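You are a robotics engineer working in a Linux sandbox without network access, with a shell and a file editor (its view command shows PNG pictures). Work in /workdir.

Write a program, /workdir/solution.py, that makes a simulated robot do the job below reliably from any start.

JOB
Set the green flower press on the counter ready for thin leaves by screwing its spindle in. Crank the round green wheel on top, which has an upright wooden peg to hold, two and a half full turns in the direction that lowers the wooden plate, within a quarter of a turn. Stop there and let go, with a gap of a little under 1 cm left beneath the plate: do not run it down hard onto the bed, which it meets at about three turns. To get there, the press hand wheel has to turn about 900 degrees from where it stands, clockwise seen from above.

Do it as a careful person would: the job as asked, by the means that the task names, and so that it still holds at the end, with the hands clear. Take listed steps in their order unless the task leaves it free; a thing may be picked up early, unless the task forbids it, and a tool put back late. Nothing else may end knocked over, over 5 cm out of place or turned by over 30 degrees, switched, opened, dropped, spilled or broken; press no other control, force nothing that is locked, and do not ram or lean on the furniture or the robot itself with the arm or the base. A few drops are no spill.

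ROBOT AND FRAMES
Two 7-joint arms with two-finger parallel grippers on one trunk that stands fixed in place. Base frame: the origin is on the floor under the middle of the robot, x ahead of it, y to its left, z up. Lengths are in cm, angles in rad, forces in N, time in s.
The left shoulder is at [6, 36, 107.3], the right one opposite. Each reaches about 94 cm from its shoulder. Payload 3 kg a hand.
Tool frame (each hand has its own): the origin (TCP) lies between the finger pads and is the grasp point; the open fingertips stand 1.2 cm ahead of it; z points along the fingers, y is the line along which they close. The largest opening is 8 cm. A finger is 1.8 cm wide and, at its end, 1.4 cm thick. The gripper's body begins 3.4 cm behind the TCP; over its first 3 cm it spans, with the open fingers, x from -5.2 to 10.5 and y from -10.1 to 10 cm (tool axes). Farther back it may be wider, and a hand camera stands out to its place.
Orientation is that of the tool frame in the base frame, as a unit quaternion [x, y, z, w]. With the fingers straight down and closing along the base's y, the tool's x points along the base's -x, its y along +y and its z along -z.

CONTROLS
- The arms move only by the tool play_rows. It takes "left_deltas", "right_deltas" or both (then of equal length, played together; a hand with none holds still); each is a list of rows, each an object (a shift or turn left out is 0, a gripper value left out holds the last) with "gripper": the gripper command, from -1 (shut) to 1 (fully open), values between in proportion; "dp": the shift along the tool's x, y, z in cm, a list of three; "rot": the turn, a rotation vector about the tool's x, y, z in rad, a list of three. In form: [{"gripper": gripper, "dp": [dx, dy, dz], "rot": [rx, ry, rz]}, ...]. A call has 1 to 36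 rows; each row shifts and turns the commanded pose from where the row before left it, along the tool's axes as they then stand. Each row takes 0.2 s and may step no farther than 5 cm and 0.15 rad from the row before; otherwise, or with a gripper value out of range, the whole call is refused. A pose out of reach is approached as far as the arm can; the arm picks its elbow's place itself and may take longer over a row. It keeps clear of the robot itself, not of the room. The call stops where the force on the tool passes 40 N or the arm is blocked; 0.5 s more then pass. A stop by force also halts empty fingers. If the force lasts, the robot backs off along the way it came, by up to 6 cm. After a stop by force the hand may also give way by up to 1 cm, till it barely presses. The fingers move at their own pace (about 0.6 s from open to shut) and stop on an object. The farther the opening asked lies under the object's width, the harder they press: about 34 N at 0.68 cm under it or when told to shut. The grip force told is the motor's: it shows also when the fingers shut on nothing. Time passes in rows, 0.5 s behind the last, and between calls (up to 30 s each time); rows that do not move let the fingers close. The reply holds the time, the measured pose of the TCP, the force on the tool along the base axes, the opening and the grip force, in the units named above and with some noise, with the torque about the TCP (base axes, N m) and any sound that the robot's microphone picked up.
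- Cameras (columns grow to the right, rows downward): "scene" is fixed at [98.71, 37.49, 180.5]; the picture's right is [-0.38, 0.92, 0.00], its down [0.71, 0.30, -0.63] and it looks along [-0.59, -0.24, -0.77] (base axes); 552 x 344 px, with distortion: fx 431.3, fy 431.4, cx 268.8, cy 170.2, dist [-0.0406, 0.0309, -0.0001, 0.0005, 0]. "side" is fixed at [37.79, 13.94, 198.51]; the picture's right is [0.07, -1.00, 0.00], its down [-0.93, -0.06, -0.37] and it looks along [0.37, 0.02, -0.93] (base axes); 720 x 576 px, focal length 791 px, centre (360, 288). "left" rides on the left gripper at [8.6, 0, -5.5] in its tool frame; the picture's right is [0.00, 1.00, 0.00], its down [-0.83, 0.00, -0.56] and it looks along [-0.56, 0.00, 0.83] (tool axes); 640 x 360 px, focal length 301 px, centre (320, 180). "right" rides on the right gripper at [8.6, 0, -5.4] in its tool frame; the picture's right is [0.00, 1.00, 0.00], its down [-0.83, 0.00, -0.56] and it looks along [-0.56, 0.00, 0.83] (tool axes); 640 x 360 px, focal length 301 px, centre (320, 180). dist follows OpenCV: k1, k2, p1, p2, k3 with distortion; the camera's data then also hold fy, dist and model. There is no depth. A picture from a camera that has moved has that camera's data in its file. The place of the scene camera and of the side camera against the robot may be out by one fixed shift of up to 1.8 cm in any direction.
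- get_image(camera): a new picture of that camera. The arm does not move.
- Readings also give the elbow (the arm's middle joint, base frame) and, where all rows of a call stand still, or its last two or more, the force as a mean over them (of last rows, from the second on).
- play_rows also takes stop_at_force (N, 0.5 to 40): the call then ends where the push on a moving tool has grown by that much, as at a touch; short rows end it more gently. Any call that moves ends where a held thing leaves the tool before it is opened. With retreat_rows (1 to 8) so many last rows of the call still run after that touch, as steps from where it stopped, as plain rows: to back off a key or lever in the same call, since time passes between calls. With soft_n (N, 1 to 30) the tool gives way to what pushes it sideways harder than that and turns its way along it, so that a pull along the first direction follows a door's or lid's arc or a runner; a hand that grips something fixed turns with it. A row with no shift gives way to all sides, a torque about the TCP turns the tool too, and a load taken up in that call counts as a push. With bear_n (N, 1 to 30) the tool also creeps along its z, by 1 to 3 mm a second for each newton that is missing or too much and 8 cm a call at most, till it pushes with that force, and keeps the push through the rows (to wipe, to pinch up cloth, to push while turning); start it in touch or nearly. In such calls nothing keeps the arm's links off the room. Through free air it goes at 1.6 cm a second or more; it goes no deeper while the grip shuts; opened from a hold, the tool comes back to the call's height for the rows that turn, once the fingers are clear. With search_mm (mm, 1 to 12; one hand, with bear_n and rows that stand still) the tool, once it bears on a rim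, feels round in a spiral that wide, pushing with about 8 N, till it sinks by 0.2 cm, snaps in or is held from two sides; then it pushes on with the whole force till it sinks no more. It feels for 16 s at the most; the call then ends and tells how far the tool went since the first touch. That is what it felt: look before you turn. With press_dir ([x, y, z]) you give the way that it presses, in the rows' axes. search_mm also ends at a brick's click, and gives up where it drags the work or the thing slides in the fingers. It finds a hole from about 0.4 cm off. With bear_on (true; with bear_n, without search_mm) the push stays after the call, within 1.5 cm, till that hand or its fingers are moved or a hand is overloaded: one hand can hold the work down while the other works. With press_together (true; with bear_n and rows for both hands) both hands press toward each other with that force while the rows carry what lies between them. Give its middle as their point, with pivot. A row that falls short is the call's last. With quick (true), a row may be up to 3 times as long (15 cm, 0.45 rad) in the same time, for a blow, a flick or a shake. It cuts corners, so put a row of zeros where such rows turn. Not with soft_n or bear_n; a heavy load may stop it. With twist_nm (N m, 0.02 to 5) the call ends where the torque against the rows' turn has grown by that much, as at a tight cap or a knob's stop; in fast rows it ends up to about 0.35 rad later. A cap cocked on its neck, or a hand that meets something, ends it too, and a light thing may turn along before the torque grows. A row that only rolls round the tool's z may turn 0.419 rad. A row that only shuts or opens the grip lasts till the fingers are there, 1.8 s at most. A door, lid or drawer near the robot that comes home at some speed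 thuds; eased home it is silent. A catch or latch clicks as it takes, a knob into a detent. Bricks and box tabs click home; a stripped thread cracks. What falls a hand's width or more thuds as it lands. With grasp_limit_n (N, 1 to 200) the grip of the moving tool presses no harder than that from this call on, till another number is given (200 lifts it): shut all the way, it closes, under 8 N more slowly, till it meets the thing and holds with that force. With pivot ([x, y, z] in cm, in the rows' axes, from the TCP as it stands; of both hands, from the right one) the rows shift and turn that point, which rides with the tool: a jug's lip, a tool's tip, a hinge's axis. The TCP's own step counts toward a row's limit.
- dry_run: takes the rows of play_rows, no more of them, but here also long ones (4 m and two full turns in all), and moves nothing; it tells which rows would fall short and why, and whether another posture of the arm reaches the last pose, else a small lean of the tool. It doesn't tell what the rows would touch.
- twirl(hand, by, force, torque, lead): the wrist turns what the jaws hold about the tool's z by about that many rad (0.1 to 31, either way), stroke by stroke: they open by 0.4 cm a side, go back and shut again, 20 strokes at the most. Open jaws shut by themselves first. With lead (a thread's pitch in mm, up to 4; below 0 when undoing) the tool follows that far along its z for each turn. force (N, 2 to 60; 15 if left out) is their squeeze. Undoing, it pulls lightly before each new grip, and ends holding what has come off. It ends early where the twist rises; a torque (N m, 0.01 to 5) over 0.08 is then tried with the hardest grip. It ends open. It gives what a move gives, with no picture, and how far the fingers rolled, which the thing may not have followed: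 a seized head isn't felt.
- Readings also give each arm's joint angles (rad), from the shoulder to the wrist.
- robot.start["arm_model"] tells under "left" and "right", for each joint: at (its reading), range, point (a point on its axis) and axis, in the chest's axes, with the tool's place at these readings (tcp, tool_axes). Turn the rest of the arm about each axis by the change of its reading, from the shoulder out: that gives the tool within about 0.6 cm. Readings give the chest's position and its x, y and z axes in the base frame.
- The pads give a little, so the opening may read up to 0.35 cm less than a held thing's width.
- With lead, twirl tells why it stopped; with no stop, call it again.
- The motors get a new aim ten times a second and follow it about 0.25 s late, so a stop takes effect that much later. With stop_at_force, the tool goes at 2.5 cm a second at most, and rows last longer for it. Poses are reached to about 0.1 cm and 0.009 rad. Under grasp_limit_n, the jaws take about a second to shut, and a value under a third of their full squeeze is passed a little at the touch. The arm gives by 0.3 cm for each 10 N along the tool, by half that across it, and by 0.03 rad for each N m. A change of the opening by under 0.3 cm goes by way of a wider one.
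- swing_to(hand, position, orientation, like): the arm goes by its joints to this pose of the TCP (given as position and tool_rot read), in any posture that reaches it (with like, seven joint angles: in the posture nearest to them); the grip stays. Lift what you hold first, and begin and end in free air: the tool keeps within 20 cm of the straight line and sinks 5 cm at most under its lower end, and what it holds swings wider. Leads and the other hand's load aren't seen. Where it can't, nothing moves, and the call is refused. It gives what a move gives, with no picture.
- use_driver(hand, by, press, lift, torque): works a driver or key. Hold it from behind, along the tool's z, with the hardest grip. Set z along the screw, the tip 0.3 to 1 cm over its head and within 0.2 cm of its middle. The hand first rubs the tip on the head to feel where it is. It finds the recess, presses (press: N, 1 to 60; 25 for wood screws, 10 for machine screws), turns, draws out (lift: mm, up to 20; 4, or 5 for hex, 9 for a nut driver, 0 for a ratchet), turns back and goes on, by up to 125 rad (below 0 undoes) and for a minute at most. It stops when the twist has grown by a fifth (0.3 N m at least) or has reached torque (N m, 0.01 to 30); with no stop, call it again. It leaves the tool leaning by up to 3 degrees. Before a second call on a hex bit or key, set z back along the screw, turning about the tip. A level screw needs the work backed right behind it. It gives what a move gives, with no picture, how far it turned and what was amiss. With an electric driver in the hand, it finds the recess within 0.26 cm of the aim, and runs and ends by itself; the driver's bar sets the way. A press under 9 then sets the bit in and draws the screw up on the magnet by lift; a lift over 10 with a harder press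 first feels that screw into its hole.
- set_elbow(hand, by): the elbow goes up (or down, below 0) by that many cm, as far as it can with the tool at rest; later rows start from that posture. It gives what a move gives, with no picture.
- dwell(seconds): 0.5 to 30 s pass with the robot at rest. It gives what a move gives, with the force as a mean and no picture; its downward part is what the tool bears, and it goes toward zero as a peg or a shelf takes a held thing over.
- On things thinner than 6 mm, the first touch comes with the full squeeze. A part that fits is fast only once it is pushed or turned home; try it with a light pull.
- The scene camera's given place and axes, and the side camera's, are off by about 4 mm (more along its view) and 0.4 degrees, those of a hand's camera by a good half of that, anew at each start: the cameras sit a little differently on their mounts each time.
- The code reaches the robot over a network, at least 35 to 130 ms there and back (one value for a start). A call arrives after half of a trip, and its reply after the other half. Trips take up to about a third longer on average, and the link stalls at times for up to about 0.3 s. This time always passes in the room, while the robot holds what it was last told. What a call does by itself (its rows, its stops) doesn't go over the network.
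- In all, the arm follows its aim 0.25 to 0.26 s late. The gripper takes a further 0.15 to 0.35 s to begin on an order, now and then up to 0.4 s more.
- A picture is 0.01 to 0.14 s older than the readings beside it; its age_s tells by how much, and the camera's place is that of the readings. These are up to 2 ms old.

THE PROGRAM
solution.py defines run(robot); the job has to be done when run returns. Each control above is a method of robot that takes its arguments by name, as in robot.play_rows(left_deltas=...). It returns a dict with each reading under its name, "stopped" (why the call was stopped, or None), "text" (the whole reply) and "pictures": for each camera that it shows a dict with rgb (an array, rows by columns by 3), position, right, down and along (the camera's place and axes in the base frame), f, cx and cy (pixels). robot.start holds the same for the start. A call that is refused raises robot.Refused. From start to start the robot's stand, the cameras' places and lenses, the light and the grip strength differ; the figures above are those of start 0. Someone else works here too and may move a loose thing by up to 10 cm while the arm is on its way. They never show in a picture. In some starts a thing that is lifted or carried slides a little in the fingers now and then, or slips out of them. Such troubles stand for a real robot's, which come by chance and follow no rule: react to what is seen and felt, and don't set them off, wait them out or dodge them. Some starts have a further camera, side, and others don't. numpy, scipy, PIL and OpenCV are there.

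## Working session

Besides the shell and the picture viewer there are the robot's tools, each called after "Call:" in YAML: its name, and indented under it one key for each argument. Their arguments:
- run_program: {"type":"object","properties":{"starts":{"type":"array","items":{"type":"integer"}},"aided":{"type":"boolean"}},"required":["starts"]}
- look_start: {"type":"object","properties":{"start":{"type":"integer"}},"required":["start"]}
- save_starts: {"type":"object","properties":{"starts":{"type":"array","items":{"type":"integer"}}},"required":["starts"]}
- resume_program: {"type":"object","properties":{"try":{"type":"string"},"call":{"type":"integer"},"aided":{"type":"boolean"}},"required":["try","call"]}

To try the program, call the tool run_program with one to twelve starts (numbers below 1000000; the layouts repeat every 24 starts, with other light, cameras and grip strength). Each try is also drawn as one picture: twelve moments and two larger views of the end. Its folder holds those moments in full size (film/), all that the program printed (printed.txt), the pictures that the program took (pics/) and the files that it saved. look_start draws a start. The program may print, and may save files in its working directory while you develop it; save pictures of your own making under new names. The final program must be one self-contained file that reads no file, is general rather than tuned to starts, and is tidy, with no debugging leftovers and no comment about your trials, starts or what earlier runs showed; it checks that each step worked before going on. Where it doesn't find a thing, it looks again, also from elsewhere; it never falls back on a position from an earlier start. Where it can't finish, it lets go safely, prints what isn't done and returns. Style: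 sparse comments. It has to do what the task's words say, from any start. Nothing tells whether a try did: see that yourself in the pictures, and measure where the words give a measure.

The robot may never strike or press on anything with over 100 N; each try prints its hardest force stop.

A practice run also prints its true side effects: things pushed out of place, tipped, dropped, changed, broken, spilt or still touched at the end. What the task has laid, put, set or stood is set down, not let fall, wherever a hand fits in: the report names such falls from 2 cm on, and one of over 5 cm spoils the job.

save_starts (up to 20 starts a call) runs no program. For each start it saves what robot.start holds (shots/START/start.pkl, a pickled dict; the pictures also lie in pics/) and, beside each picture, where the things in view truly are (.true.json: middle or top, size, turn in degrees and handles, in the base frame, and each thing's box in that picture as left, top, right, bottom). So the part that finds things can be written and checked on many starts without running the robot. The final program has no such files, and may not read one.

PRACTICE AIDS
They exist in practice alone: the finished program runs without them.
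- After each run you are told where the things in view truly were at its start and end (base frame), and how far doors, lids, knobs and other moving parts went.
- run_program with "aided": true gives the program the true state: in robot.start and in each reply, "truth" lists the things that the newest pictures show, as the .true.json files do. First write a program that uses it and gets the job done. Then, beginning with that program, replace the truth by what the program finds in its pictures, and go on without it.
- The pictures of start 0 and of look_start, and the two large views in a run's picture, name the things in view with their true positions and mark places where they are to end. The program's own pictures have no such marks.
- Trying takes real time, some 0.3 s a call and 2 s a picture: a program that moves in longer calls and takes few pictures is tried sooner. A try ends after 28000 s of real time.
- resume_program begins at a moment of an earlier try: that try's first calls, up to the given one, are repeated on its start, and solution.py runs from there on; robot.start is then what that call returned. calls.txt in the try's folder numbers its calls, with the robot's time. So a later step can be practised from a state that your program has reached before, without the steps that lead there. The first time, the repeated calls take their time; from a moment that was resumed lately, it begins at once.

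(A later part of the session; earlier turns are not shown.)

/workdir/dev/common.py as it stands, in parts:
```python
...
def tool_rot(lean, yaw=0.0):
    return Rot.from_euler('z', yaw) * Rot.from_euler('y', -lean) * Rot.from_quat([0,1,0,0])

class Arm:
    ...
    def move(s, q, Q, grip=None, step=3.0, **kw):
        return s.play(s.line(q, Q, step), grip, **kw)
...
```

View /workdir/m_d.png

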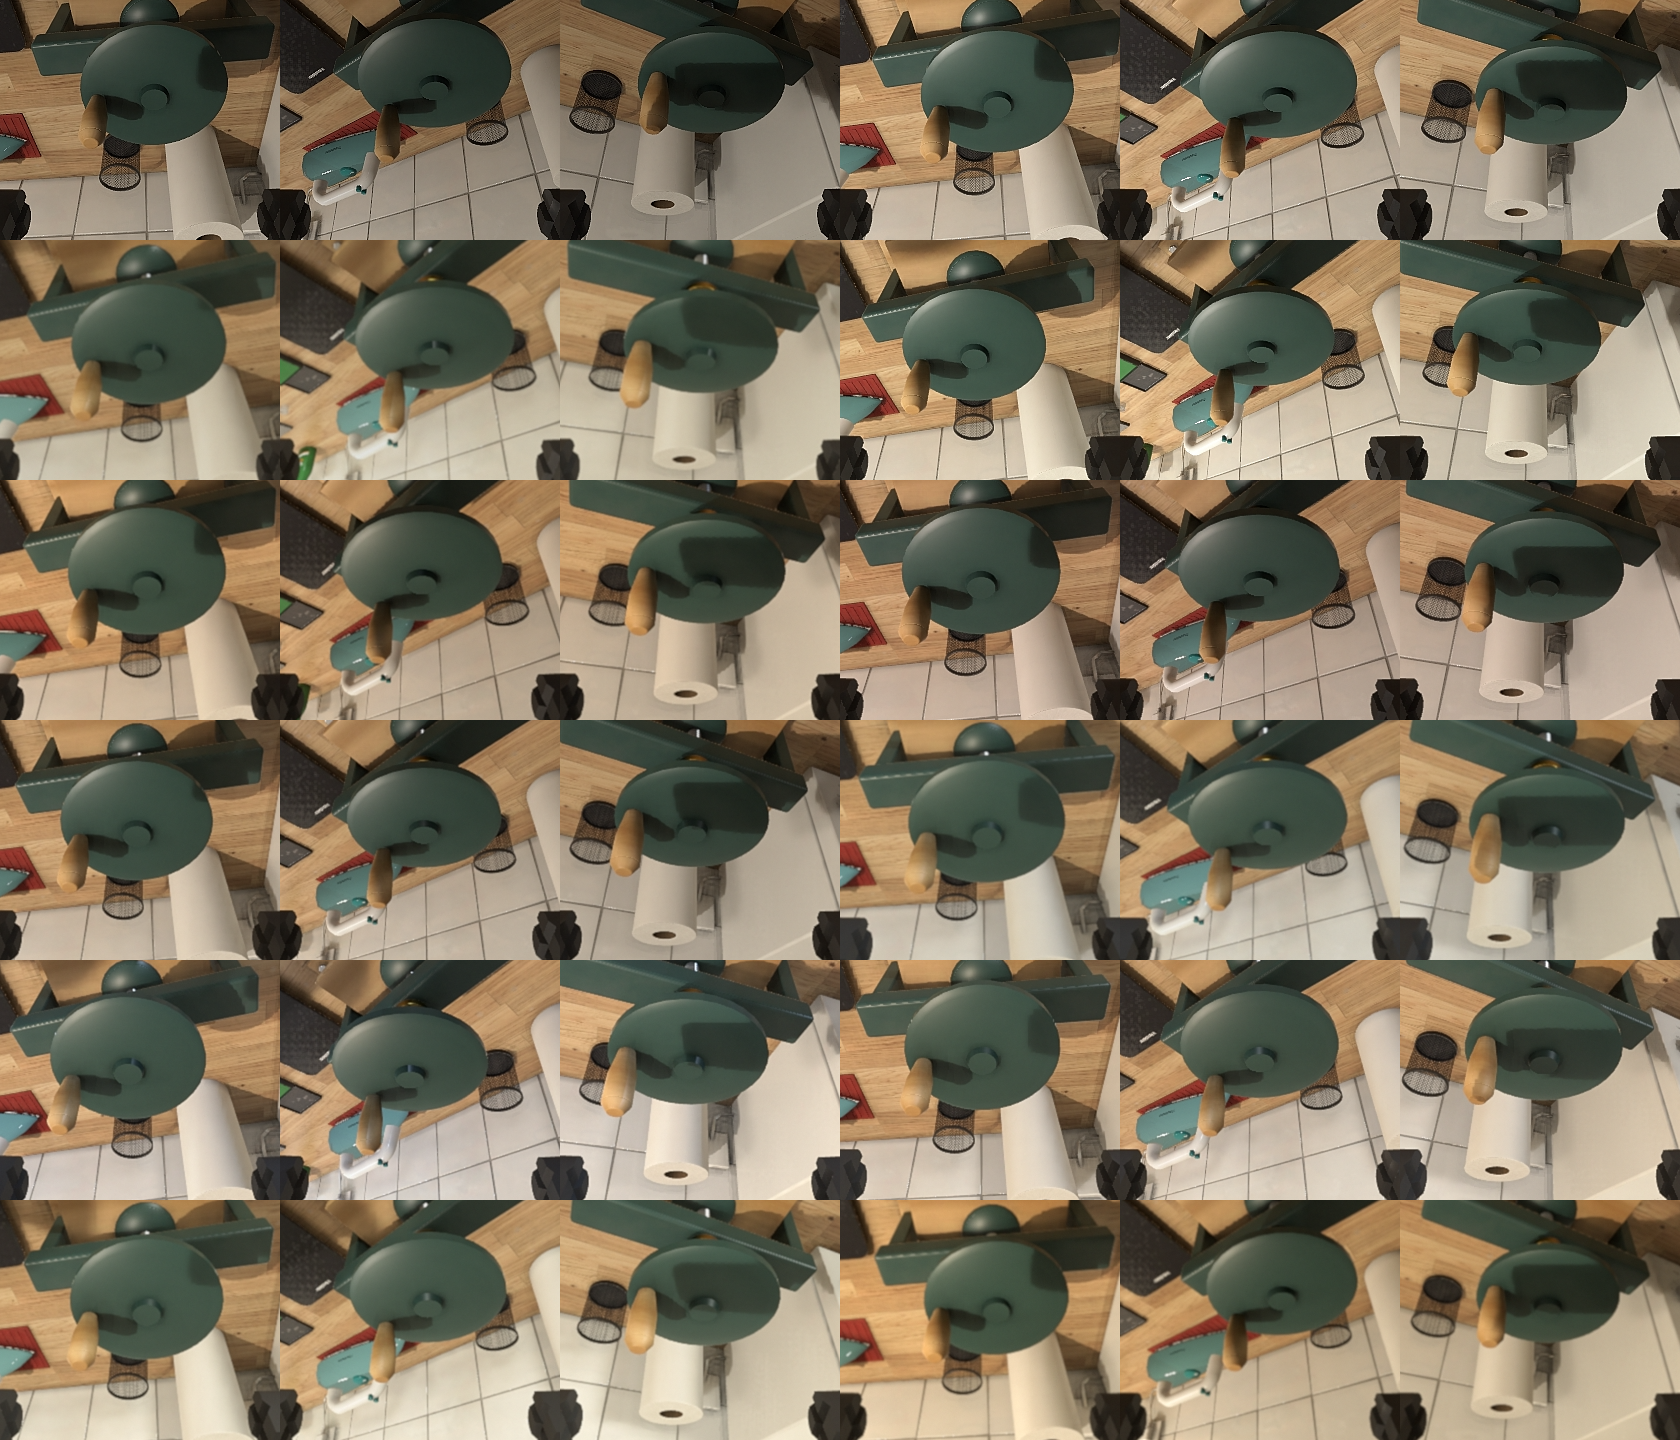

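View /workdir/m_e.png

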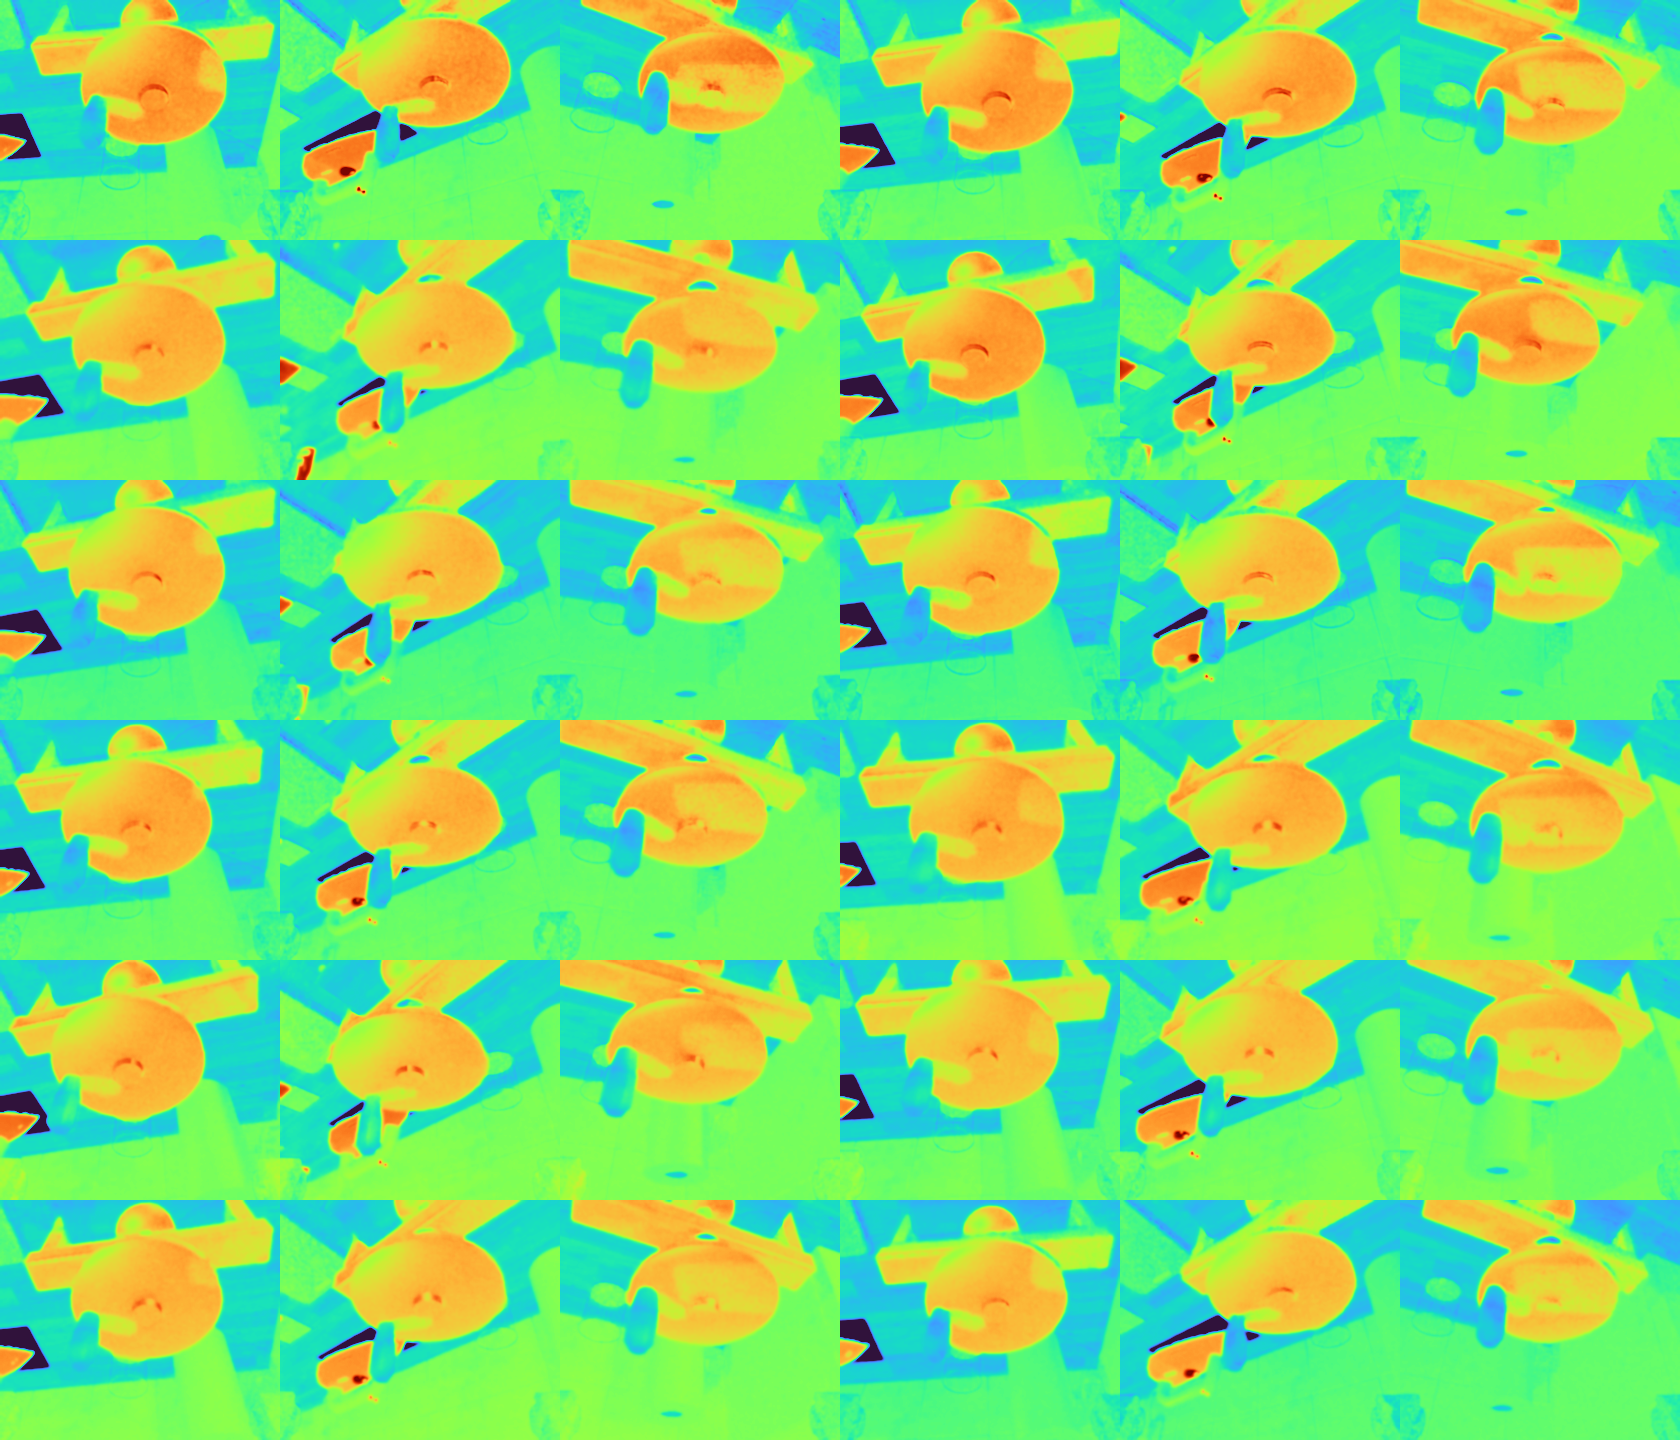

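```bash
cd /workdir; cat > solution.py <<'E'
"""Screw the flower press in by two and a half turns, cranking its wheel by the peg.

The peg is fixed to the wheel, so the hand turns with it in quarter-turn strokes
and takes a new grip between them. Lengths are in cm, angles in rad, and turns
count clockwise as seen from above.
"""
from collections import namedtuple

import cv2
import numpy as np
from scipy.ndimage import map_coordinates
from scipy.optimize import least_squares
from scipy.spatial.transform import Rotation

GOAL = np.radians(900)
TOLERANCE = np.radians(20)

# Shape of the press; heights count from the top face of the wheel.
WHEEL_RADIUS = 6.7
WHEEL_THICKNESS = 0.8
CRANK_RADIUS = 5.2
PEG_HEIGHTS = (0.0, 2.7, 4.8, 6.0)
PEG_RADII = (0.8, 1.1, 1.1, 0.6)
PEG_WIDTH = 2.2
GRIP_HEIGHT = 3.7
LEAD = 1.6

SHOULDERS = {"left": (6.0, 36.0), "right": (6.0, -36.0)}
CAMERA_PLACE = np.array([8.6, 0.0, -5.5])
CAMERA_ALONG = np.array([-0.56, 0.0, 0.83])

LEAN = 0.3
STROKE = np.pi / 2
STANDOFF = 9.0
OPENING = 5.2
SQUEEZE = 30.0
TOUCH_FORCE = 10.0
CRANK_FORCE = 25.0
MAX_ROUNDS = 6

# Sets of (lean, yaw, distance) from which the hand camera looks at the wheel.
VIEW_SETS = (
    ((0.1, 0.0, 26), (0.3, -0.55, 26), (0.3, 0.55, 26)),
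    ((0.4, 0.3, 30), (0.15, -0.3, 30), (0.4, -0.7, 30)),
    ((0.2, -0.6, 28), (0.45, 0.0, 28), (0.2, 0.6, 28)),
)

UP = np.array([0.0, 0.0, 1.0])

Wheel = namedtuple("Wheel", "centre angle")


class Trouble(Exception):
    """A step did not work out."""


def radial(angle):
    return np.stack([np.cos(angle), np.sin(angle), np.zeros_like(angle)], axis=-1)


def wrap(angle):
    return (angle + np.pi) % (2 * np.pi) - np.pi


class View:
    """A picture with its camera and the colour maps used to find the press."""

    def __init__(self, picture):
        self.camera = picture
        self.place = np.asarray(picture["position"], float)
        self.axes = np.array([picture["right"], picture["down"], picture["along"]], float)
        rgb = cv2.GaussianBlur(np.asarray(picture["rgb"], np.float32), (0, 0), 1.0)
        red, green, blue = np.moveaxis(rgb, -1, 0)
        self.red = red
        self.greenness = (green - red) / (green + red + 8)
        self.warmth = np.clip((red - blue) / (red + blue + 8), 0.0, 0.3) / 0.3
        dark = np.clip((0.9 - green / np.percentile(green, 75)) / 0.2, 0, 1)
        muted = np.clip((0.25 - (green - blue) / (green + blue + 8)) / 0.08, 0, 1)
        self.paint = np.clip((self.greenness - 0.01) / 0.05, 0, 1) * dark * muted

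    def project(self, points):
        camera = self.camera
        local = (points - self.place) @ self.axes.T
        depth = np.maximum(local[..., 2], 1e-3)
        x, y = local[..., 0] / depth, local[..., 1] / depth
        if camera.get("dist") is not None:
            k1, k2, p1, p2, k3 = camera["dist"][:5]
            r2 = np.minimum(x * x + y * y, 1.5)
            gain = 1 + r2 * (k1 + r2 * (k2 + r2 * k3))
            x, y = (x * gain + 2 * p1 * x * y + p2 * (r2 + 2 * x * x),
                    y * gain + 2 * p2 * x * y + p1 * (r2 + 2 * y * y))
        return np.stack([camera["cx"] + camera["f"] * x,
                         camera["cy"] + camera.get("fy", camera["f"]) * y], axis=-1)

    @staticmethod
    def read(image, pixels):
        return map_coordinates(image, [pixels[..., 1] - 0.5, pixels[..., 0] - 0.5], order=1)

    def sample(self, image, points):
        return self.read(image, self.project(points))


def grid(low, high, step):
    axes = [np.arange(a, b + step / 2, step) for a, b in zip(low, high)]
    return np.stack(np.meshgrid(*axes, indexing="ij"), axis=-1).reshape(-1, 3)


def search_disc(views, centres):
    """The centre that best shows a green disc with no green around it, or None."""
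    votes = sum(view.sample(view.paint, centres) > 0.3 for view in views)
    centres = centres[votes >= 2]
    if not len(centres):
        return None
    circle = radial(np.linspace(0, 2 * np.pi, 16, endpoint=False))
    inside = centres[:, None] + WHEEL_RADIUS * np.vstack([0.8 * circle, 0.4 * circle[::2]])
    around = centres[:, None] + WHEEL_RADIUS * 1.3 * circle
    scores = np.array([view.sample(view.paint, inside).mean(axis=1)
                       - view.sample(view.paint, around).mean(axis=1) for view in views])
    best = scores.sum(axis=0).argmax()
    return centres[best] if np.sum(scores[:, best] > 0.25) >= 2 else None


def rim_edges(view, centre, reach):
    """Outline points of the wheel, with the edge pixels and normals found for them."""
    outward = radial(np.linspace(0, 2 * np.pi, 120, endpoint=False))
    facing = outward @ (view.place - centre) > WHEEL_RADIUS
    offsets = WHEEL_RADIUS * outward - WHEEL_THICKNESS * facing[:, None] * UP
    pixels = view.project(centre + offsets)
    tangents = view.project(centre + offsets + 0.1 * np.cross(UP, outward)) - pixels
    normals = tangents[:, ::-1] * [1, -1] / np.linalg.norm(tangents, axis=1, keepdims=True)
    normals *= np.sign(np.sum(normals * (pixels - pixels.mean(axis=0)), axis=1))[:, None]

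    steps = np.arange(-reach, reach + 0.1, 0.25)
    line = pixels[:, None] + steps[:, None] * normals[:, None]
    across = normals[:, None]
    rise = view.read(view.red, line + across) - view.read(view.red, line - across)
    green_within = view.read(view.greenness, line - 4 * across)
    green_beyond = view.read(view.greenness, line + 4 * across)
    rise[(green_within < 0.0) | (green_within - green_beyond < 0.05)] = 0
    peak = rise.argmax(axis=1)
    index = np.arange(len(peak))
    found = (rise[index, peak] > 10) & (peak > 0) & (peak < len(steps) - 1)
    return offsets[found], line[index, peak][found], normals[found]


def fit_rim(views, centre):
    """The wheel's centre fitted to its outline in all views, or None."""
    def misfit(point, edges):
        return [np.sum((view.project(point + offsets) - pixels) * normals, axis=1)
                for view, (offsets, pixels, normals) in zip(views, edges)]

    for reach in (12, 6, 4):
        edges = [rim_edges(view, centre, reach) for view in views]
        if min(len(offsets) for offsets, _, _ in edges) < 20:
            return None
        centre = least_squares(lambda point: np.concatenate(misfit(point, edges)), centre,
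                               loss="soft_l1", f_scale=1.0).x
    support = min(np.sum(np.abs(errors) < 2.5) for errors in misfit(centre, edges))
    return centre if support >= 25 else None


def peg_scores(view, centre, angles):
    """How well an upright wooden peg shows at each angle on the wheel."""
    feet = centre + CRANK_RADIUS * radial(angles)
    sideways = np.cross(feet - view.place, UP)
    sideways /= np.linalg.norm(sideways, axis=1, keepdims=True)
    heights = np.linspace(0.2, 5.4, 14)
    radii = np.interp(heights, PEG_HEIGHTS, PEG_RADII)

    def warmth(shift):
        points = feet[:, None] + heights[:, None] * UP + shift[:, None] * sideways[:, None]
        return view.sample(view.warmth, points)

    within = np.mean([warmth(k * radii) for k in (-0.85, -0.5, 0.0, 0.5, 0.85)], axis=0)
    beside = np.mean([warmth(k * radii) for k in (-1.5, -1.15, 1.15, 1.5)], axis=0)
    foot = within[:, :3].mean(axis=1)
    return 0.5 * foot + 0.5 * (within - beside).mean(axis=1)


def find_peg(views, centre):
    """The peg's bearing from the wheel's axis, or None."""
    angles = np.radians(np.arange(-180, 180, 0.5))
    scores = np.mean([peg_scores(view, centre, angles) for view in views], axis=0)
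    best = scores.argmax()
    rival = scores[np.abs(wrap(angles - angles[best])) > 0.7].max()
    return angles[best] if scores[best] > 0.3 and scores[best] > 1.5 * rival else None


def measure_wheel(views, guess):
    span = np.array([12.0, 12.0, 6.0])
    centre = search_disc(views, grid(guess - span, guess + span, 1.0))
    if centre is not None:
        centre = fit_rim(views, centre)
    if centre is None:
        return None
    angle = find_peg(views, centre)
    return None if angle is None else Wheel(centre, angle)
E
cat > dev/test_vis.py <<'E'
import sys, pickle, glob, json, time, numpy as np
sys.path.insert(0,'/workdir')
import solution as S
np.set_printoptions(precision=2, suppress=True)
G=S.grid((35,-75,85),(100,75,135),2.0)
for i in range(20):
    s=pickle.load(open(f'shots/{i}/start.pkl','rb'))
    tr=[t for t in json.load(open(f'shots/{i}/pics/000_left.true.json'))['things'] if t['name']=='press hand wheel'][0]
    c=np.array(tr['pivot'])+[0,0,0.5]
    V={k:S.View(p) for k,p in s['pictures'].items()}
    out=[]
    t=time.time()
    for keys in (('scene','left','right','side'),('scene','left','right'),('left','right')):
        e=S.search_disc([V[k] for k in keys],G)
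        out.append(None if e is None else e-c)
    print(i,*out,round(time.time()-t,1))
for d in sorted(glob.glob('runs/005_*')):
    s=pickle.load(open(d+'/views.pkl','rb'))
    V=[S.View(p) for p in s['shots']]
    t=time.time()
    w=S.measure_wheel(V,s['aim'])
    c=s['c']+[0,0,0.5]
    if w is None: print(d,None); continue
    angles=np.radians(np.arange(-180,180,.5)); sc=np.array([S.peg_scores(v,w.centre,angles) for v in V]); m=sc.mean(0)
    sup=[]
    for v in V:
        o,p,n=S.rim_edges(v,w.centre,4); e=np.sum((v.project(w.centre+o)-p)*n,1); sup.append((len(e),int((abs(e)<2.5).sum()),round(float(np.median(e)),2)))
    print(d,w.centre-c,round(np.degrees(w.angle)+90,1),sc[:,m.argmax()],round(m[abs(S.wrap(angles-w.angle))>.7].max(),2),sup,round(time.time()-t,1))
E
python3 dev/test_vis.py
```

```text
0 [ 0.   1.  -0.5] [ 0.   1.  -0.5] [ 0.   1.  -0.5] 0.1
1 [ 0.   1.  -0.5] [ 0.   1.  -0.5] [ 0.   1.  -0.5] 0.1
2 [ 0.   0.  -0.5] [ 0.   0.  -0.5] [ 0.   0.  -0.5] 0.1
3 [ 0.  -1.  -0.5] [ 0.  -1.  -0.5] [ 0.  -1.  -0.5] 0.1
4 [ 0.  -1.  -0.5] [ 0.  -1.  -0.5] [ 2.   1.  -2.5] 0.1
5 [ 0.   0.  -0.5] [ 0.   0.  -0.5] [  2.   -2.  -12.5] 0.1
6 [ 0.   1.  -0.5] [ 0.   1.  -0.5] [ 0.   1.  -0.5] 0.1
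7 [ 0.   1.  -0.5] [ 0.  -1.  -0.5] [ 0.   1.  -0.5] 0.1
8 [ 0.   0.  -0.5] [ 2.  -8.  -8.5] [  6.    6.  -18.5] 0.1
9 [ 0.   1.  -0.5] [ 2.   1.  -2.5] None 0.1
10 [ 0.   1.  -0.5] [ 0.   1.  -0.5] [ 2.   1.  -2.5] 0.1
11 [ 0.   0.  -0.5] [ 0.   0.  -0.5] [ 0.   0.  -0.5] 0.1
12 [ 0.  -1.  -0.5] [ 0.  -1.  -0.5] [ 6.   1.  -4.5] 0.1
13 [ 0.  -1.  -0.5] [ 0.  -1.  -0.5] [ 0.  -1.  -0.5] 0.1
14 [-2.   0.   1.5] [ 0.   0.  -0.5] [ 2.   0.  -2.5] 0.1
15 [ 0.   1.  -0.5] [ 0.   1.  -0.5] [ 0.   1.  -0.5] 0.1
16 [ 0.   0.  -0.5] [-2.   0.  -0.5] [ 0.   0.  -0.5] 0.1
17 [ 0.   1.  -0.5] [ 0.   1.  -0.5] [ 0.   1.  -0.5] 0.1
18 [ 0.   0.  -0.5] [ 0.   2.  -0.5] [ 26.  -36.  -22.5] 0.1
19 [ 0.  -1.  -0.5] [ 0.  -1.  -0.5] [ 0.   1.  -0.5] 0.1
runs/005_start0 [-0.06  0.08 -0.33] 0.5 [0.68 0.62 0.77] 0.2 [(57, 57, -0.75), (71, 71, -0.25), (62, 61, 0.0)] 0.2
runs/005_start11 [-0.08  0.22 -0.39] 1.0 [0.67 0.67 0.77] 0.18 [(64, 63, -0.25), (73, 68, -0.5), (76, 73, 0.0)] 0.2
runs/005_start13 [-0.12  0.    0.03] 0.5 [0.64 0.76 0.73] 0.18 [(65, 62, -0.75), (69, 66, -0.5), (76, 66, 0.25)] 0.2
runs/005_start15 [ 0.04 -0.16  0.01] 1.0 [0.63 0.72 0.67] 0.18 [(60, 58, 0.5), (72, 68, 0.5), (67, 59, 0.0)] 0.2
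runs/005_start17 [ 0.   -0.06 -0.2 ] 0.0 [0.61 0.72 0.7 ] 0.19 [(62, 60, 0.0), (63, 62, -0.25), (67, 62, -0.25)] 0.2
runs/005_start18 [-0.09  0.01 -0.13] 0.0 [0.64 0.73 0.74] 0.2 [(62, 61, -0.25), (65, 62, -0.25), (63, 61, -0.25)] 0.2
runs/005_start2 [-0.13 -0.14 -0.3 ] 0.0 [0.64 0.73 0.73] 0.17 [(65, 63, -0.5), (71, 65, -0.5), (72, 69, 0.0)] 0.2
runs/005_start3 [ 0.17 -0.09 -0.  ] 2.0 [0.57 0.62 0.59] 0.25 [(65, 60, 0.5), (82, 77, 0.25), (77, 75, 0.5)] 0.2
runs/005_start4 [ 0.01 -0.02 -0.1 ] 2.0 [0.42 0.48 0.65] 0.08 [(70, 61, -0.12), (75, 68, 0.0), (66, 60, 0.25)] 0.2
runs/005_start6 [-0.09  0.02 -0.38] 0.5 [0.62 0.62 0.72] 0.23 [(59, 59, -0.5), (74, 66, -0.75), (67, 64, 0.0)] 0.2
runs/005_start8 [ 0.01 -0.17 -0.3 ] -1.0 [0.64 0.72 0.75] 0.23 [(65, 64, -0.25), (67, 64, 0.0), (73, 64, -0.25)] 0.2
runs/005_start9 [ 0.13 -0.14 -0.33] 0.0 [0.67 0.63 0.73] 0.25 [(63, 62, -0.25), (76, 70, -0.25), (70, 69, 0.25)] 0.2
```

```bash
cd /workdir; cp solution.py dev/vision_part.py; cat dev/common.py > solution.py; cat >> solution.py <<'E'

def run(robot):
    a = Arm(robot)
    p0 = np.array([50,30,138.]); Q = tool_rot(0)
    r = a.move(p0, Q); print(r['left_position'])
    r = a.move(p0+[22,0,4], Q); print(r['text'])
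    r = a.move(p0, Q); print(r['text'])
    print(robot.Refused)
E
```

```text
(no output)
```

Call:
run_program:
  starts: [0]
  aided: true

```text
start 0: the program ran to its end; ended at 6 s after 3 calls; force stops 0; side effects: none; picture: runs/006_start0/film.png
truly, at the start (base frame, cm): press hand wheel middle [73.0, 29.6, 114.5], turned to 0.0 degrees (shut 0.0, open 1092.0)
truly, at the end (base frame, cm): press hand wheel middle [73.0, 29.6, 114.5], turned to 0.0 degrees (shut 0.0, open 1092.0)
truly, parts that move: press hand wheel turns from 0 (shut) to 1092 (open) degrees: 0 at the start, 0 to 0 on the way, 0 at the end; microwave power dial turns from 0 (shut) to 180 (open) degrees: 180 at the start, 180 to 180 on the way, 180 at the end; press platen slides from 0 (shut) to 48 (open) mm: 0 at the start, 0 to 0 on the way, 0 at the end
[49.97, 30.0, 137.97]
t: 3.5
left_position: [62.52, 30.03, 140.15]
left_tool_rot: [0.0, 1.0, 0.0, 0.001]
left_force: [-0.1, 0.1, 1.2]
left_moment: [-0.01, 0.0, -0.02]
left_gripper_width: 8.03
left_finger_force: 0.1
left_joint angles: [0.077, 0.487, 0.073, 0.447, -0.044, 2.208, 0.117]
left_elbow: [28.07, 33.93, 131.6]
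left hand out of reach, approached as far as the arm can: row 5 (row 5: the arm is stretched; short by 1.2 cm and 0.0 rad)
right_position: [40.86, -3.88, 134.64]
right_tool_rot: [0.0, 1.0, 0.0, 0.0]
right_force: [0.3, -0.4, 0.2]
right_moment: [0.0, 0.01, 0.03]
right_gripper_width: 8.0
right_finger_force: 0.1
right_joint angles: [0.604, -0.18, 0.12, 1.555, 0.021, 1.765, 0.726]
right_elbow: [7.57, -33.72, 139.98]
left joints allow a turn about the tool's z of: [3.84, -1.92]
chest position: [-0.02, 0.01, 107.3]
chest axes: [[1.0, -0.0001, 0.0001], [0.0001, 1.0, -0.0001], [-0.0001, 0.0001, 1.0]]
t: 6.0
left_position: [40.58, 30.05, 136.23]
left_tool_rot: [0.0, 1.0, 0.0, 0.001]
left_force: [0.9, 0.3, -0.3]
left_moment: [0.07, 0.06, 0.0]
left_gripper_width: 8.03
left_finger_force: 0.0
left_joint angles: [0.054, -0.524, 0.072, 1.824, 0.037, 1.838, 0.127]
left_elbow: [-2.6, 35.74, 138.58]
right_position: [40.91, -3.89, 134.62]
right_tool_rot: [0.0, 1.0, 0.0, 0.0]
right_force: [-0.2, 0.2, -0.2]
right_moment: [0.0, 0.04, 0.0]
right_gripper_width: 8.0
right_finger_force: 0.0
right_joint angles: [0.604, -0.18, 0.12, 1.555, 0.021, 1.765, 0.726]
right_elbow: [7.57, -33.72, 139.98]
left joints allow a turn about the tool's z of: [5.411, -3.491]
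chest position: [0.02, -0.01, 107.3]
chest axes: [[1.0, 0.0001, -0.0003], [-0.0001, 1.0, 0.0001], [0.0003, -0.0001, 1.0]]
<class '__main__.Refused'>
```

Call:
save_starts:
  starts: [20,21,22,23,24,25,26,27,28,29,30,31,32,33,34,35,36,37,38,39]

```text
shots/20: start.pkl, pics/000_scene.true.json, pics/000_right.true.json, pics/000_left.true.json, pics/000_side.true.json
shots/21: start.pkl, pics/000_scene.true.json, pics/000_right.true.json, pics/000_left.true.json, pics/000_side.true.json
shots/22: start.pkl, pics/000_scene.true.json, pics/000_right.true.json, pics/000_left.true.json, pics/000_side.true.json
shots/23: start.pkl, pics/000_scene.true.json, pics/000_right.true.json, pics/000_left.true.json, pics/000_side.true.json
shots/24: start.pkl, pics/000_scene.true.json, pics/000_right.true.json, pics/000_left.true.json, pics/000_side.true.json
shots/25: start.pkl, pics/000_scene.true.json, pics/000_right.true.json, pics/000_left.true.json, pics/000_side.true.json
shots/26: start.pkl, pics/000_scene.true.json, pics/000_right.true.json, pics/000_left.true.json, pics/000_side.true.json
shots/27: start.pkl, pics/000_scene.true.json, pics/000_right.true.json, pics/000_left.true.json, pics/000_side.true.json
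shots/28: start.pkl, pics/000_scene.true.json, pics/000_right.true.json, pics/000_left.true.json, pics/000_side.true.json
shots/29: start.pkl, pics/000_scene.true.json, pics/000_right.true.json, pics/000_left.true.json, pics/000_side.true.json
shots/30: start.pkl, pics/000_scene.true.json, pics/000_right.true.json, pics/000_left.true.json, pics/000_side.true.json
shots/31: start.pkl, pics/000_scene.true.json, pics/000_right.true.json, pics/000_left.true.json, pics/000_side.true.json
shots/32: start.pkl, pics/000_scene.true.json, pics/000_right.true.json, pics/000_left.true.json, pics/000_side.true.json
shots/33: start.pkl, pics/000_scene.true.json, pics/000_right.true.json, pics/000_left.true.json, pics/000_side.true.json
shots/34: start.pkl, pics/000_scene.true.json, pics/000_right.true.json, pics/000_left.true.json, pics/000_side.true.json
shots/35: start.pkl, pics/000_scene.true.json, pics/000_right.true.json, pics/000_left.true.json, pics/000_side.true.json
shots/36: start.pkl, pics/000_scene.true.json, pics/000_right.true.json, pics/000_left.true.json, pics/000_side.true.json
shots/37: start.pkl, pics/000_scene.true.json, pics/000_right.true.json, pics/000_left.true.json, pics/000_side.true.json
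shots/38: start.pkl, pics/000_scene.true.json, pics/000_right.true.json, pics/000_left.true.json, pics/000_side.true.json
shots/39: start.pkl, pics/000_scene.true.json, pics/000_right.true.json, pics/000_left.true.json, pics/000_side.true.json
```

```bash
cd /workdir; grep -v -e right_ -e chest runs/006_start0/printed.txt; python3 - <<'E'
import pickle, json
for i in range(20,40):
    s=pickle.load(open(f'shots/{i}/start.pkl','rb'))
    tr=[t for t in json.load(open(f'shots/{i}/pics/000_left.true.json'))['things'] if t['name']=='press hand wheel']
    print(i,s['left_position'],s['right_position'],list(s['pictures']),[(t['pivot'],t['handles']) for t in tr])
E
```

```text
[49.97, 30.0, 137.97]
t: 3.5
left_position: [62.52, 30.03, 140.15]
left_tool_rot: [0.0, 1.0, 0.0, 0.001]
left_force: [-0.1, 0.1, 1.2]
left_moment: [-0.01, 0.0, -0.02]
left_gripper_width: 8.03
left_finger_force: 0.1
left_joint angles: [0.077, 0.487, 0.073, 0.447, -0.044, 2.208, 0.117]
left_elbow: [28.07, 33.93, 131.6]
left hand out of reach, approached as far as the arm can: row 5 (row 5: the arm is stretched; short by 1.2 cm and 0.0 rad)
left joints allow a turn about the tool's z of: [3.84, -1.92]
t: 6.0
left_position: [40.58, 30.05, 136.23]
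left_tool_rot: [0.0, 1.0, 0.0, 0.001]
left_force: [0.9, 0.3, -0.3]
left_moment: [0.07, 0.06, 0.0]
left_gripper_width: 8.03
left_finger_force: 0.0
left_joint angles: [0.054, -0.524, 0.072, 1.824, 0.037, 1.838, 0.127]
left_elbow: [-2.6, 35.74, 138.58]
left joints allow a turn about the tool's z of: [5.411, -3.491]
<class '__main__.Refused'>
20 [44.99, 18.13, 136.13] [43.57, -21.33, 139.47] ['scene', 'right', 'left', 'side'] [([73.0, 15.0, 115.0], [[73.0, 9.8, 119.2]])]
21 [43.45, 21.63, 142.12] [46.55, -13.66, 135.5] ['scene', 'right', 'left', 'side'] [([73.0, 20.0, 115.0], [[73.0, 14.8, 119.2]])]
22 [50.02, 22.63, 132.45] [47.76, -20.94, 135.25] ['scene', 'right', 'left', 'side'] [([73.0, 15.0, 115.0], [[73.0, 9.8, 119.2]])]
23 [50.07, 25.72, 136.31] [46.73, -13.02, 136.26] ['scene', 'right', 'left', 'side'] [([73.0, 25.0, 115.0], [[73.0, 19.8, 119.2]])]
24 [49.56, 39.81, 139.57] [33.36, -4.01, 142.95] ['scene', 'right', 'left', 'side'] [([73.0, 30.0, 115.0], [[73.0, 24.8, 119.2]])]
25 [45.59, 29.7, 136.89] [39.21, -12.16, 140.18] ['scene', 'right', 'left', 'side'] [([73.0, 20.0, 115.0], [[73.0, 14.8, 119.2]])]
26 [46.9, 24.78, 134.28] [47.77, -8.44, 133.71] ['scene', 'right', 'left', 'side'] [([73.0, 25.0, 115.0], [[73.0, 19.8, 119.2]])]
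27 [46.92, 30.87, 135.75] [48.21, -5.45, 133.69] ['scene', 'right', 'left', 'side'] [([73.0, 30.0, 115.0], [[73.0, 24.8, 119.2]])]
28 [53.93, 32.91, 137.11] [56.59, -23.44, 134.2] ['scene', 'right', 'left', 'side'] [([73.0, 20.0, 115.0], [[73.0, 14.8, 119.2]])]
29 [48.98, 29.21, 134.37] [40.0, -9.16, 138.97] ['scene', 'right', 'left', 'side'] [([73.0, 25.0, 115.0], [[73.0, 19.8, 119.2]])]
30 [47.1, 32.73, 136.85] [39.96, -9.37, 140.64] ['scene', 'right', 'left', 'side'] [([73.0, 30.0, 115.0], [[73.0, 24.8, 119.2]])]
31 [44.36, 19.59, 137.38] [46.25, -14.65, 137.77] ['scene', 'right', 'left', 'side'] [([73.0, 20.0, 115.0], [[73.0, 14.8, 119.2]])]
32 [52.28, 26.72, 132.56] [46.35, -14.27, 139.37] ['scene', 'right', 'left', 'side'] [([73.0, 25.0, 115.0], [[73.0, 19.8, 119.2]])]
33 [44.0, 33.06, 142.42] [46.95, -12.25, 132.97] ['scene', 'right', 'left', 'side'] [([73.0, 30.0, 115.0], [[73.0, 24.8, 119.2]])]
34 [44.89, 18.37, 133.24] [45.09, -17.94, 137.76] ['scene', 'right', 'left', 'side'] [([73.0, 20.0, 115.0], [[73.0, 14.8, 119.2]])]
35 [48.36, 25.74, 140.1] [40.28, -7.9, 140.08] ['scene', 'right', 'left', 'side'] [([73.0, 25.0, 115.0], [[73.0, 19.8, 119.2]])]
36 [47.62, 35.45, 133.79] [40.83, -4.19, 138.59] ['scene', 'right', 'left', 'side'] [([73.0, 30.0, 115.0], [[73.0, 24.8, 119.2]])]
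37 [41.0, 25.9, 141.04] [54.22, -16.51, 133.12] ['scene', 'right', 'left', 'side'] [([73.0, 20.0, 115.0], [[73.0, 14.8, 119.2]])]
38 [43.08, 22.31, 134.77] [39.64, -10.72, 140.22] ['scene', 'right', 'left', 'side'] [([73.0, 25.0, 115.0], [[73.0, 19.8, 119.2]])]
39 [50.19, 20.83, 135.67] [48.41, -19.4, 133.48] ['scene', 'right', 'left', 'side'] [([73.0, 20.0, 115.0], [[73.0, 14.8, 119.2]])]
```

```bash
cd /workdir; cat > dev/motion_part.py <<'E'


def tool_rotation(lean, yaw):
    """Fingers down, then leaning by lean toward the bearing yaw."""
    return Rotation.from_euler("ZY", [yaw, np.pi - lean])


class Arm:
    def __init__(self, robot, hand):
        self.robot = robot
        self.hand = hand
        self.reply = robot.start
        self.home = self.pose()

    def reading(self, name):
        return self.reply[f"{self.hand}_{name}"]

    def pose(self):
        return np.array(self.reading("position"), float), Rotation.from_quat(self.reading("tool_rot"))

    def heading(self, target):
        x, y = target[:2] - SHOULDERS[self.hand]
        return np.arctan2(y, x)

    def play(self, rows, **options):
        for first in range(0, len(rows), 36):
            deltas = {f"{self.hand}_deltas": rows[first:first + 36]}
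            self.reply = self.robot.play_rows(**deltas, **options)
            if self.reply["stopped"]:
                raise Trouble(self.reply["stopped"])

    def follow(self, poses, **options):
        """Go through the poses, the first of which is where the hand is."""
        rows = [{"dp": r0.inv().apply(p1 - p0).tolist(), "rot": (r0.inv() * r1).as_rotvec().tolist()}
                for (p0, r0), (p1, r1) in zip(poses, poses[1:])]
        self.play(rows + [{"dp": [0.0, 0.0, 0.0]}], **options)

    def offset(self, place, rotation):
        here, facing = self.pose()
        return np.linalg.norm(place - here), (facing.inv() * rotation).magnitude()

    def go(self, place, rotation, precision=0.5, **options):
        for _ in range(3):
            here, facing = self.pose()
            turn = (facing.inv() * rotation).as_rotvec()
            count = int(max(np.linalg.norm(place - here) / 2.5, np.linalg.norm(turn) / 0.12)) + 1
            self.follow([(here + share * (place - here), facing * Rotation.from_rotvec(share * turn))
                         for share in np.linspace(0, 1, count + 1)], **options)
            distance, angle = self.offset(place, rotation)
            if distance < precision and angle < 0.02:
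                return
        if distance > 0.6 or angle > 0.06:
            raise Trouble(f"the {self.hand} hand falls {distance:.1f} cm short of its aim")

    def open(self):
        for _ in range(3):
            self.play([{"gripper": OPENING / 4 - 1}] * 2)
            if self.reading("gripper_width") > OPENING - 0.5:
                return
        raise Trouble("the fingers do not open")

    def holds_peg(self):
        return abs(self.reading("gripper_width") - PEG_WIDTH) < 0.4 and self.reading("finger_force") > 8

    def grip_peg(self):
        for _ in range(2):
            self.play([{"gripper": -1.0}] * 2, grasp_limit_n=SQUEEZE)
            if self.holds_peg():
                return
        raise Trouble(f"the fingers shut to {self.reading('gripper_width')} cm, not on the peg")

    def let_go(self):
        self.open()
        place, rotation = self.pose()
        self.go(place - rotation.apply([0, 0, STANDOFF]), rotation)

    def look(self, target, lean, yaw, distance, lowest=0.0):
        """A picture aimed at the target, from farther off if the hand would be under lowest."""
        rotation = tool_rotation(lean, self.heading(target) + yaw)
        along = rotation.apply(CAMERA_ALONG)
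        place = target - rotation.apply(CAMERA_PLACE) - distance * along
        place += along * min(0.0, (lowest - place[2]) / along[2])
        self.go(place, rotation)
        return self.picture()

    def picture(self):
        return View(self.robot.get_image(camera=self.hand)["pictures"][self.hand])


def spot_wheel(robot, arms):
    """The wheel's rough place, found and confirmed with the hands kept high."""
    room = grid((35, -75, 85), (100, 75, 135), 2.0)
    views = [View(picture) for picture in robot.start["pictures"].values()]
    pans = [(arm, yaw) for yaw in (0.5, -0.5, 1.0, -1.0) for arm in arms.values()]
    for panning, pan in pans:
        try:
            guess = search_disc(views, room)
            if guess is not None:
                arm = nearest_arm(arms, guess)
                lowest = arm.home[0][2] - 2
                overview = [arm.look(guess, LEAN, yaw, 36, lowest) for yaw in (0.25, -0.35)]
                views += overview
                guess = search_disc(views, room)
                if guess is not None and search_disc(overview, guess[None]) is not None:
                    return guess
            panning.go(panning.home[0], tool_rotation(0.15, pan))
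            views.append(panning.picture())
        except Trouble as trouble:
            print(f"While searching: {trouble}")
    raise Trouble("the press wheel was not found")


def nearest_arm(arms, target):
    return arms["left" if target[1] >= 0 else "right"]


def inspect_wheel(arm, guess):
    for view_set in VIEW_SETS:
        views = []
        for lean, yaw, distance in view_set:
            try:
                views.append(arm.look(guess + 1.5 * UP, lean, yaw, distance))
            except Trouble as trouble:
                print(f"While looking: {trouble}")
        wheel = measure_wheel(views, guess) if len(views) >= 2 else None
        if wheel is not None:
            return wheel
    raise Trouble("the wheel and its peg could not be made out")


def sinking(turn):
    return LEAD * turn / (2 * np.pi)


def crank(arm, wheel, amount):
    """Turn the wheel by amount and let go; returns the sum of the strokes that were finished."""
    strokes = max(1, int(np.ceil(abs(amount) / STROKE - 0.2)))
    stroke = amount / strokes
    first_yaw = arm.heading(wheel.centre) + stroke / 2

    def pose(done, part=0.0):
        turn = done + part
        place = wheel.centre + CRANK_RADIUS * radial(wheel.angle - turn) + (GRIP_HEIGHT - sinking(turn)) * UP
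        return place, tool_rotation(LEAN, first_yaw - part)

    place, rotation = pose(0.0)
    arm.open()
    arm.go(place - rotation.apply([0, 0, STANDOFF]), rotation)
    done = 0.0
    try:
        for _ in range(strokes):
            arm.go(*pose(done), precision=0.15, stop_at_force=TOUCH_FORCE)
            arm.grip_peg()
            arc = [pose(done, part) for part in np.linspace(0, stroke, int(abs(stroke) / 0.1) + 2)]
            arm.follow(arc, stop_at_force=CRANK_FORCE)
            if not arm.holds_peg():
                raise Trouble("the peg slipped out of the fingers")
            if arm.offset(*arc[-1])[0] > 1.2:
                raise Trouble("the wheel did not follow the stroke")
            done += stroke
            arm.open()
    except Trouble as trouble:
        print(f"While cranking: {trouble}")
    finally:
        arm.let_go()
    return done


def screw_in(arm, guess):
    """Crank and look in turn until the wheel is seen to stand at the goal."""
    first = wheel = inspect_wheel(arm, guess)
    turned, stalls = 0.0, 0
    for _ in range(MAX_ROUNDS):
        before = turned
        counted = turned + crank(arm, wheel, GOAL - turned)
        print(f"Cranked about {np.degrees(counted):.0f} of {np.degrees(GOAL):.0f} degrees.")
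        wheel = inspect_wheel(arm, first.centre - sinking(counted) * UP)
        turned = counted + wrap(first.angle - wheel.angle - counted)
        sunk = first.centre[2] - wheel.centre[2]
        state = f"the wheel has turned {np.degrees(turned):.0f} degrees and sunk {sunk:.1f} cm"
        if abs(sunk - sinking(turned)) > LEAD / 2:
            raise Trouble(f"{state}, which do not agree")
        if abs(GOAL - turned) < TOLERANCE:
            return state
        stalls = stalls + 1 if abs(turned - before) < TOLERANCE else 0
        if stalls == 3:
            break
    raise Trouble(f"{state} and goes no farther")


def run(robot):
    arms = {hand: Arm(robot, hand) for hand in SHOULDERS}
    try:
        guess = spot_wheel(robot, arms)
        print(f"Done: {screw_in(nearest_arm(arms, guess), guess)}.")
    except (Trouble, robot.Refused) as trouble:
        print(f"Not done, the press is not known to be set: {trouble}.")
    for arm in arms.values():
        try:
            if arm.offset(*arm.home)[0] > 1:
                place, rotation = arm.pose()
                arm.go(np.array([min(place[0], arm.home[0][0]), place[1], arm.home[0][2]]), rotation)
                arm.go(*arm.home)
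        except (Trouble, robot.Refused) as trouble:
            print(f"The {arm.hand} hand is not back at rest: {trouble}.")
E
cat dev/vision_part.py dev/motion_part.py > solution.py
python3 - <<'E'
import sys; sys.path.insert(0,'dev')
import solution as S, common as C
print((S.tool_rotation(.3,.5).inv()*C.tool_rot(.3,.5)).magnitude())
E
```

```text
5.898059818321145e-17
```

Call:
run_program:
  starts: [8,20,9]

```text
start 8: the program ran to its end; ended at 155 s after 72 calls; force stops 0; side effects: none; picture: runs/008_start8/film.png
truly, at the start (base frame, cm): press hand wheel middle [73.0, 24.6, 114.5], turned to 0.0 degrees (shut 0.0, open 1092.0); microwave power dial middle [75.0, 52.7, 110.4], turned to 180.0 degrees (shut 0.0, open 180.0); rubber stamp middle [61.0, -22.0, 94.9], turned -90.0 degrees; letter scale tare button middle [59.4, -9.5, 92.9], slid to -0.0 (shut 0.0, open 0.2); press platen middle [73.0, 25.0, 99.0], slid to 0.0 (shut 0.0, open 4.8); microwave timer dial middle [75.0, 52.7, 100.7], turned to 0.0 degrees (shut 0.0, open 300.0)
truly, at the end (base frame, cm): press hand wheel middle [73.0, 25.4, 110.5], turned to 896.6 degrees (shut 0.0, open 1092.0); microwave power dial middle [75.0, 52.7, 110.4], turned to 180.0 degrees (shut 0.0, open 180.0); rubber stamp middle [61.0, -22.0, 94.9], turned -90.0 degrees; letter scale tare button middle [59.4, -9.5, 92.9], slid to -0.0 (shut 0.0, open 0.2); microwave timer dial middle [75.0, 52.7, 100.7], turned to 0.0 degrees (shut 0.0, open 300.0)
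truly, parts that move: press hand wheel turns from 0 (shut) to 1092 (open) degrees: 0 at the start, 0 to 896.6 on the way, 896.6 at the end; microwave power dial turns from 0 (shut) to 180 (open) degrees: 180 at the start, 180 to 180 on the way, 180 at the end; letter scale tare button slides from 0 (shut) to 2 (open) mm: -0 at the start, -0 to -0 on the way, -0 at the end; press platen slides from 0 (shut) to 48 (open) mm: 0 at the start, 0 to 39.8 on the way, 39.8 at the end; microwave timer dial turns from 0 (shut) to 300 (open) degrees: 0 at the start, 0 to 0 on the way, 0 at the end
Cranked about 900 of 900 degrees.
Done: the wheel has turned 897 degrees and sunk 4.0 cm.

start 20: the program ran to its end; ended at 145 s after 68 calls; force stops 0; side effects: none; picture: runs/008_start20/film.png
truly, at the start (base frame, cm): press hand wheel middle [73.0, 14.6, 114.5], turned to 0.0 degrees (shut 0.0, open 1092.0)
truly, at the end (base frame, cm): press hand wheel middle [73.0, 15.4, 110.5], turned to 896.8 degrees (shut 0.0, open 1092.0)
truly, parts that move: press hand wheel turns from 0 (shut) to 1092 (open) degrees: 0 at the start, 0 to 896.8 on the way, 896.8 at the end; press platen slides from 0 (shut) to 48 (open) mm: 0 at the start, 0 to 39.9 on the way, 39.9 at the end; microwave power dial turns from 0 (shut) to 180 (open) degrees: 180 at the start, 180 to 180 on the way, 180 at the end; microwave timer dial turns from 0 (shut) to 300 (open) degrees: 0 at the start, 0 to 0 on the way, 0 at the end; letter scale tare button slides from 0 (shut) to 2 (open) mm: -0 at the start, -0 to -0 on the way, -0 at the end
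Cranked about 900 of 900 degrees.
Done: the wheel has turned 899 degrees and sunk 4.0 cm.

start 9: the program ran to its end; ended at 168 s after 72 calls; force stops 0; side effects: none; picture: runs/008_start9/film.png
truly, at the start (base frame, cm): press hand wheel middle [73.0, 29.6, 114.5], turned to 0.0 degrees (shut 0.0, open 1092.0); microwave power dial middle [75.1, 57.6, 110.4], turned to 180.0 degrees (shut 0.0, open 180.0); press platen middle [73.0, 30.0, 99.0], slid to 0.0 (shut 0.0, open 4.8); microwave timer dial middle [75.1, 57.6, 100.7], turned to 0.0 degrees (shut 0.0, open 300.0)
truly, at the end (base frame, cm): press hand wheel middle [73.0, 30.4, 110.5], turned to 896.5 degrees (shut 0.0, open 1092.0); microwave power dial middle [75.1, 57.6, 110.4], turned to 180.0 degrees (shut 0.0, open 180.0); press platen middle [73.0, 30.0, 95.0], slid to 3.98 (shut 0.0, open 4.8); microwave timer dial middle [75.1, 57.6, 100.7], turned to 0.0 degrees (shut 0.0, open 300.0)
truly, parts that move: press hand wheel turns from 0 (shut) to 1092 (open) degrees: 0 at the start, 0 to 896.5 on the way, 896.5 at the end; microwave power dial turns from 0 (shut) to 180 (open) degrees: 180 at the start, 180 to 180 on the way, 180 at the end; press platen slides from 0 (shut) to 48 (open) mm: 0 at the start, 0 to 39.8 on the way, 39.8 at the end; microwave timer dial turns from 0 (shut) to 300 (open) degrees: 0 at the start, 0 to 0 on the way, 0 at the end; letter scale tare button slides from 0 (shut) to 2 (open) mm: -0 at the start, -0 to -0 on the way, -0 at the end
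Cranked about 900 of 900 degrees.
Done: the wheel has turned 896 degrees and sunk 4.0 cm.
```

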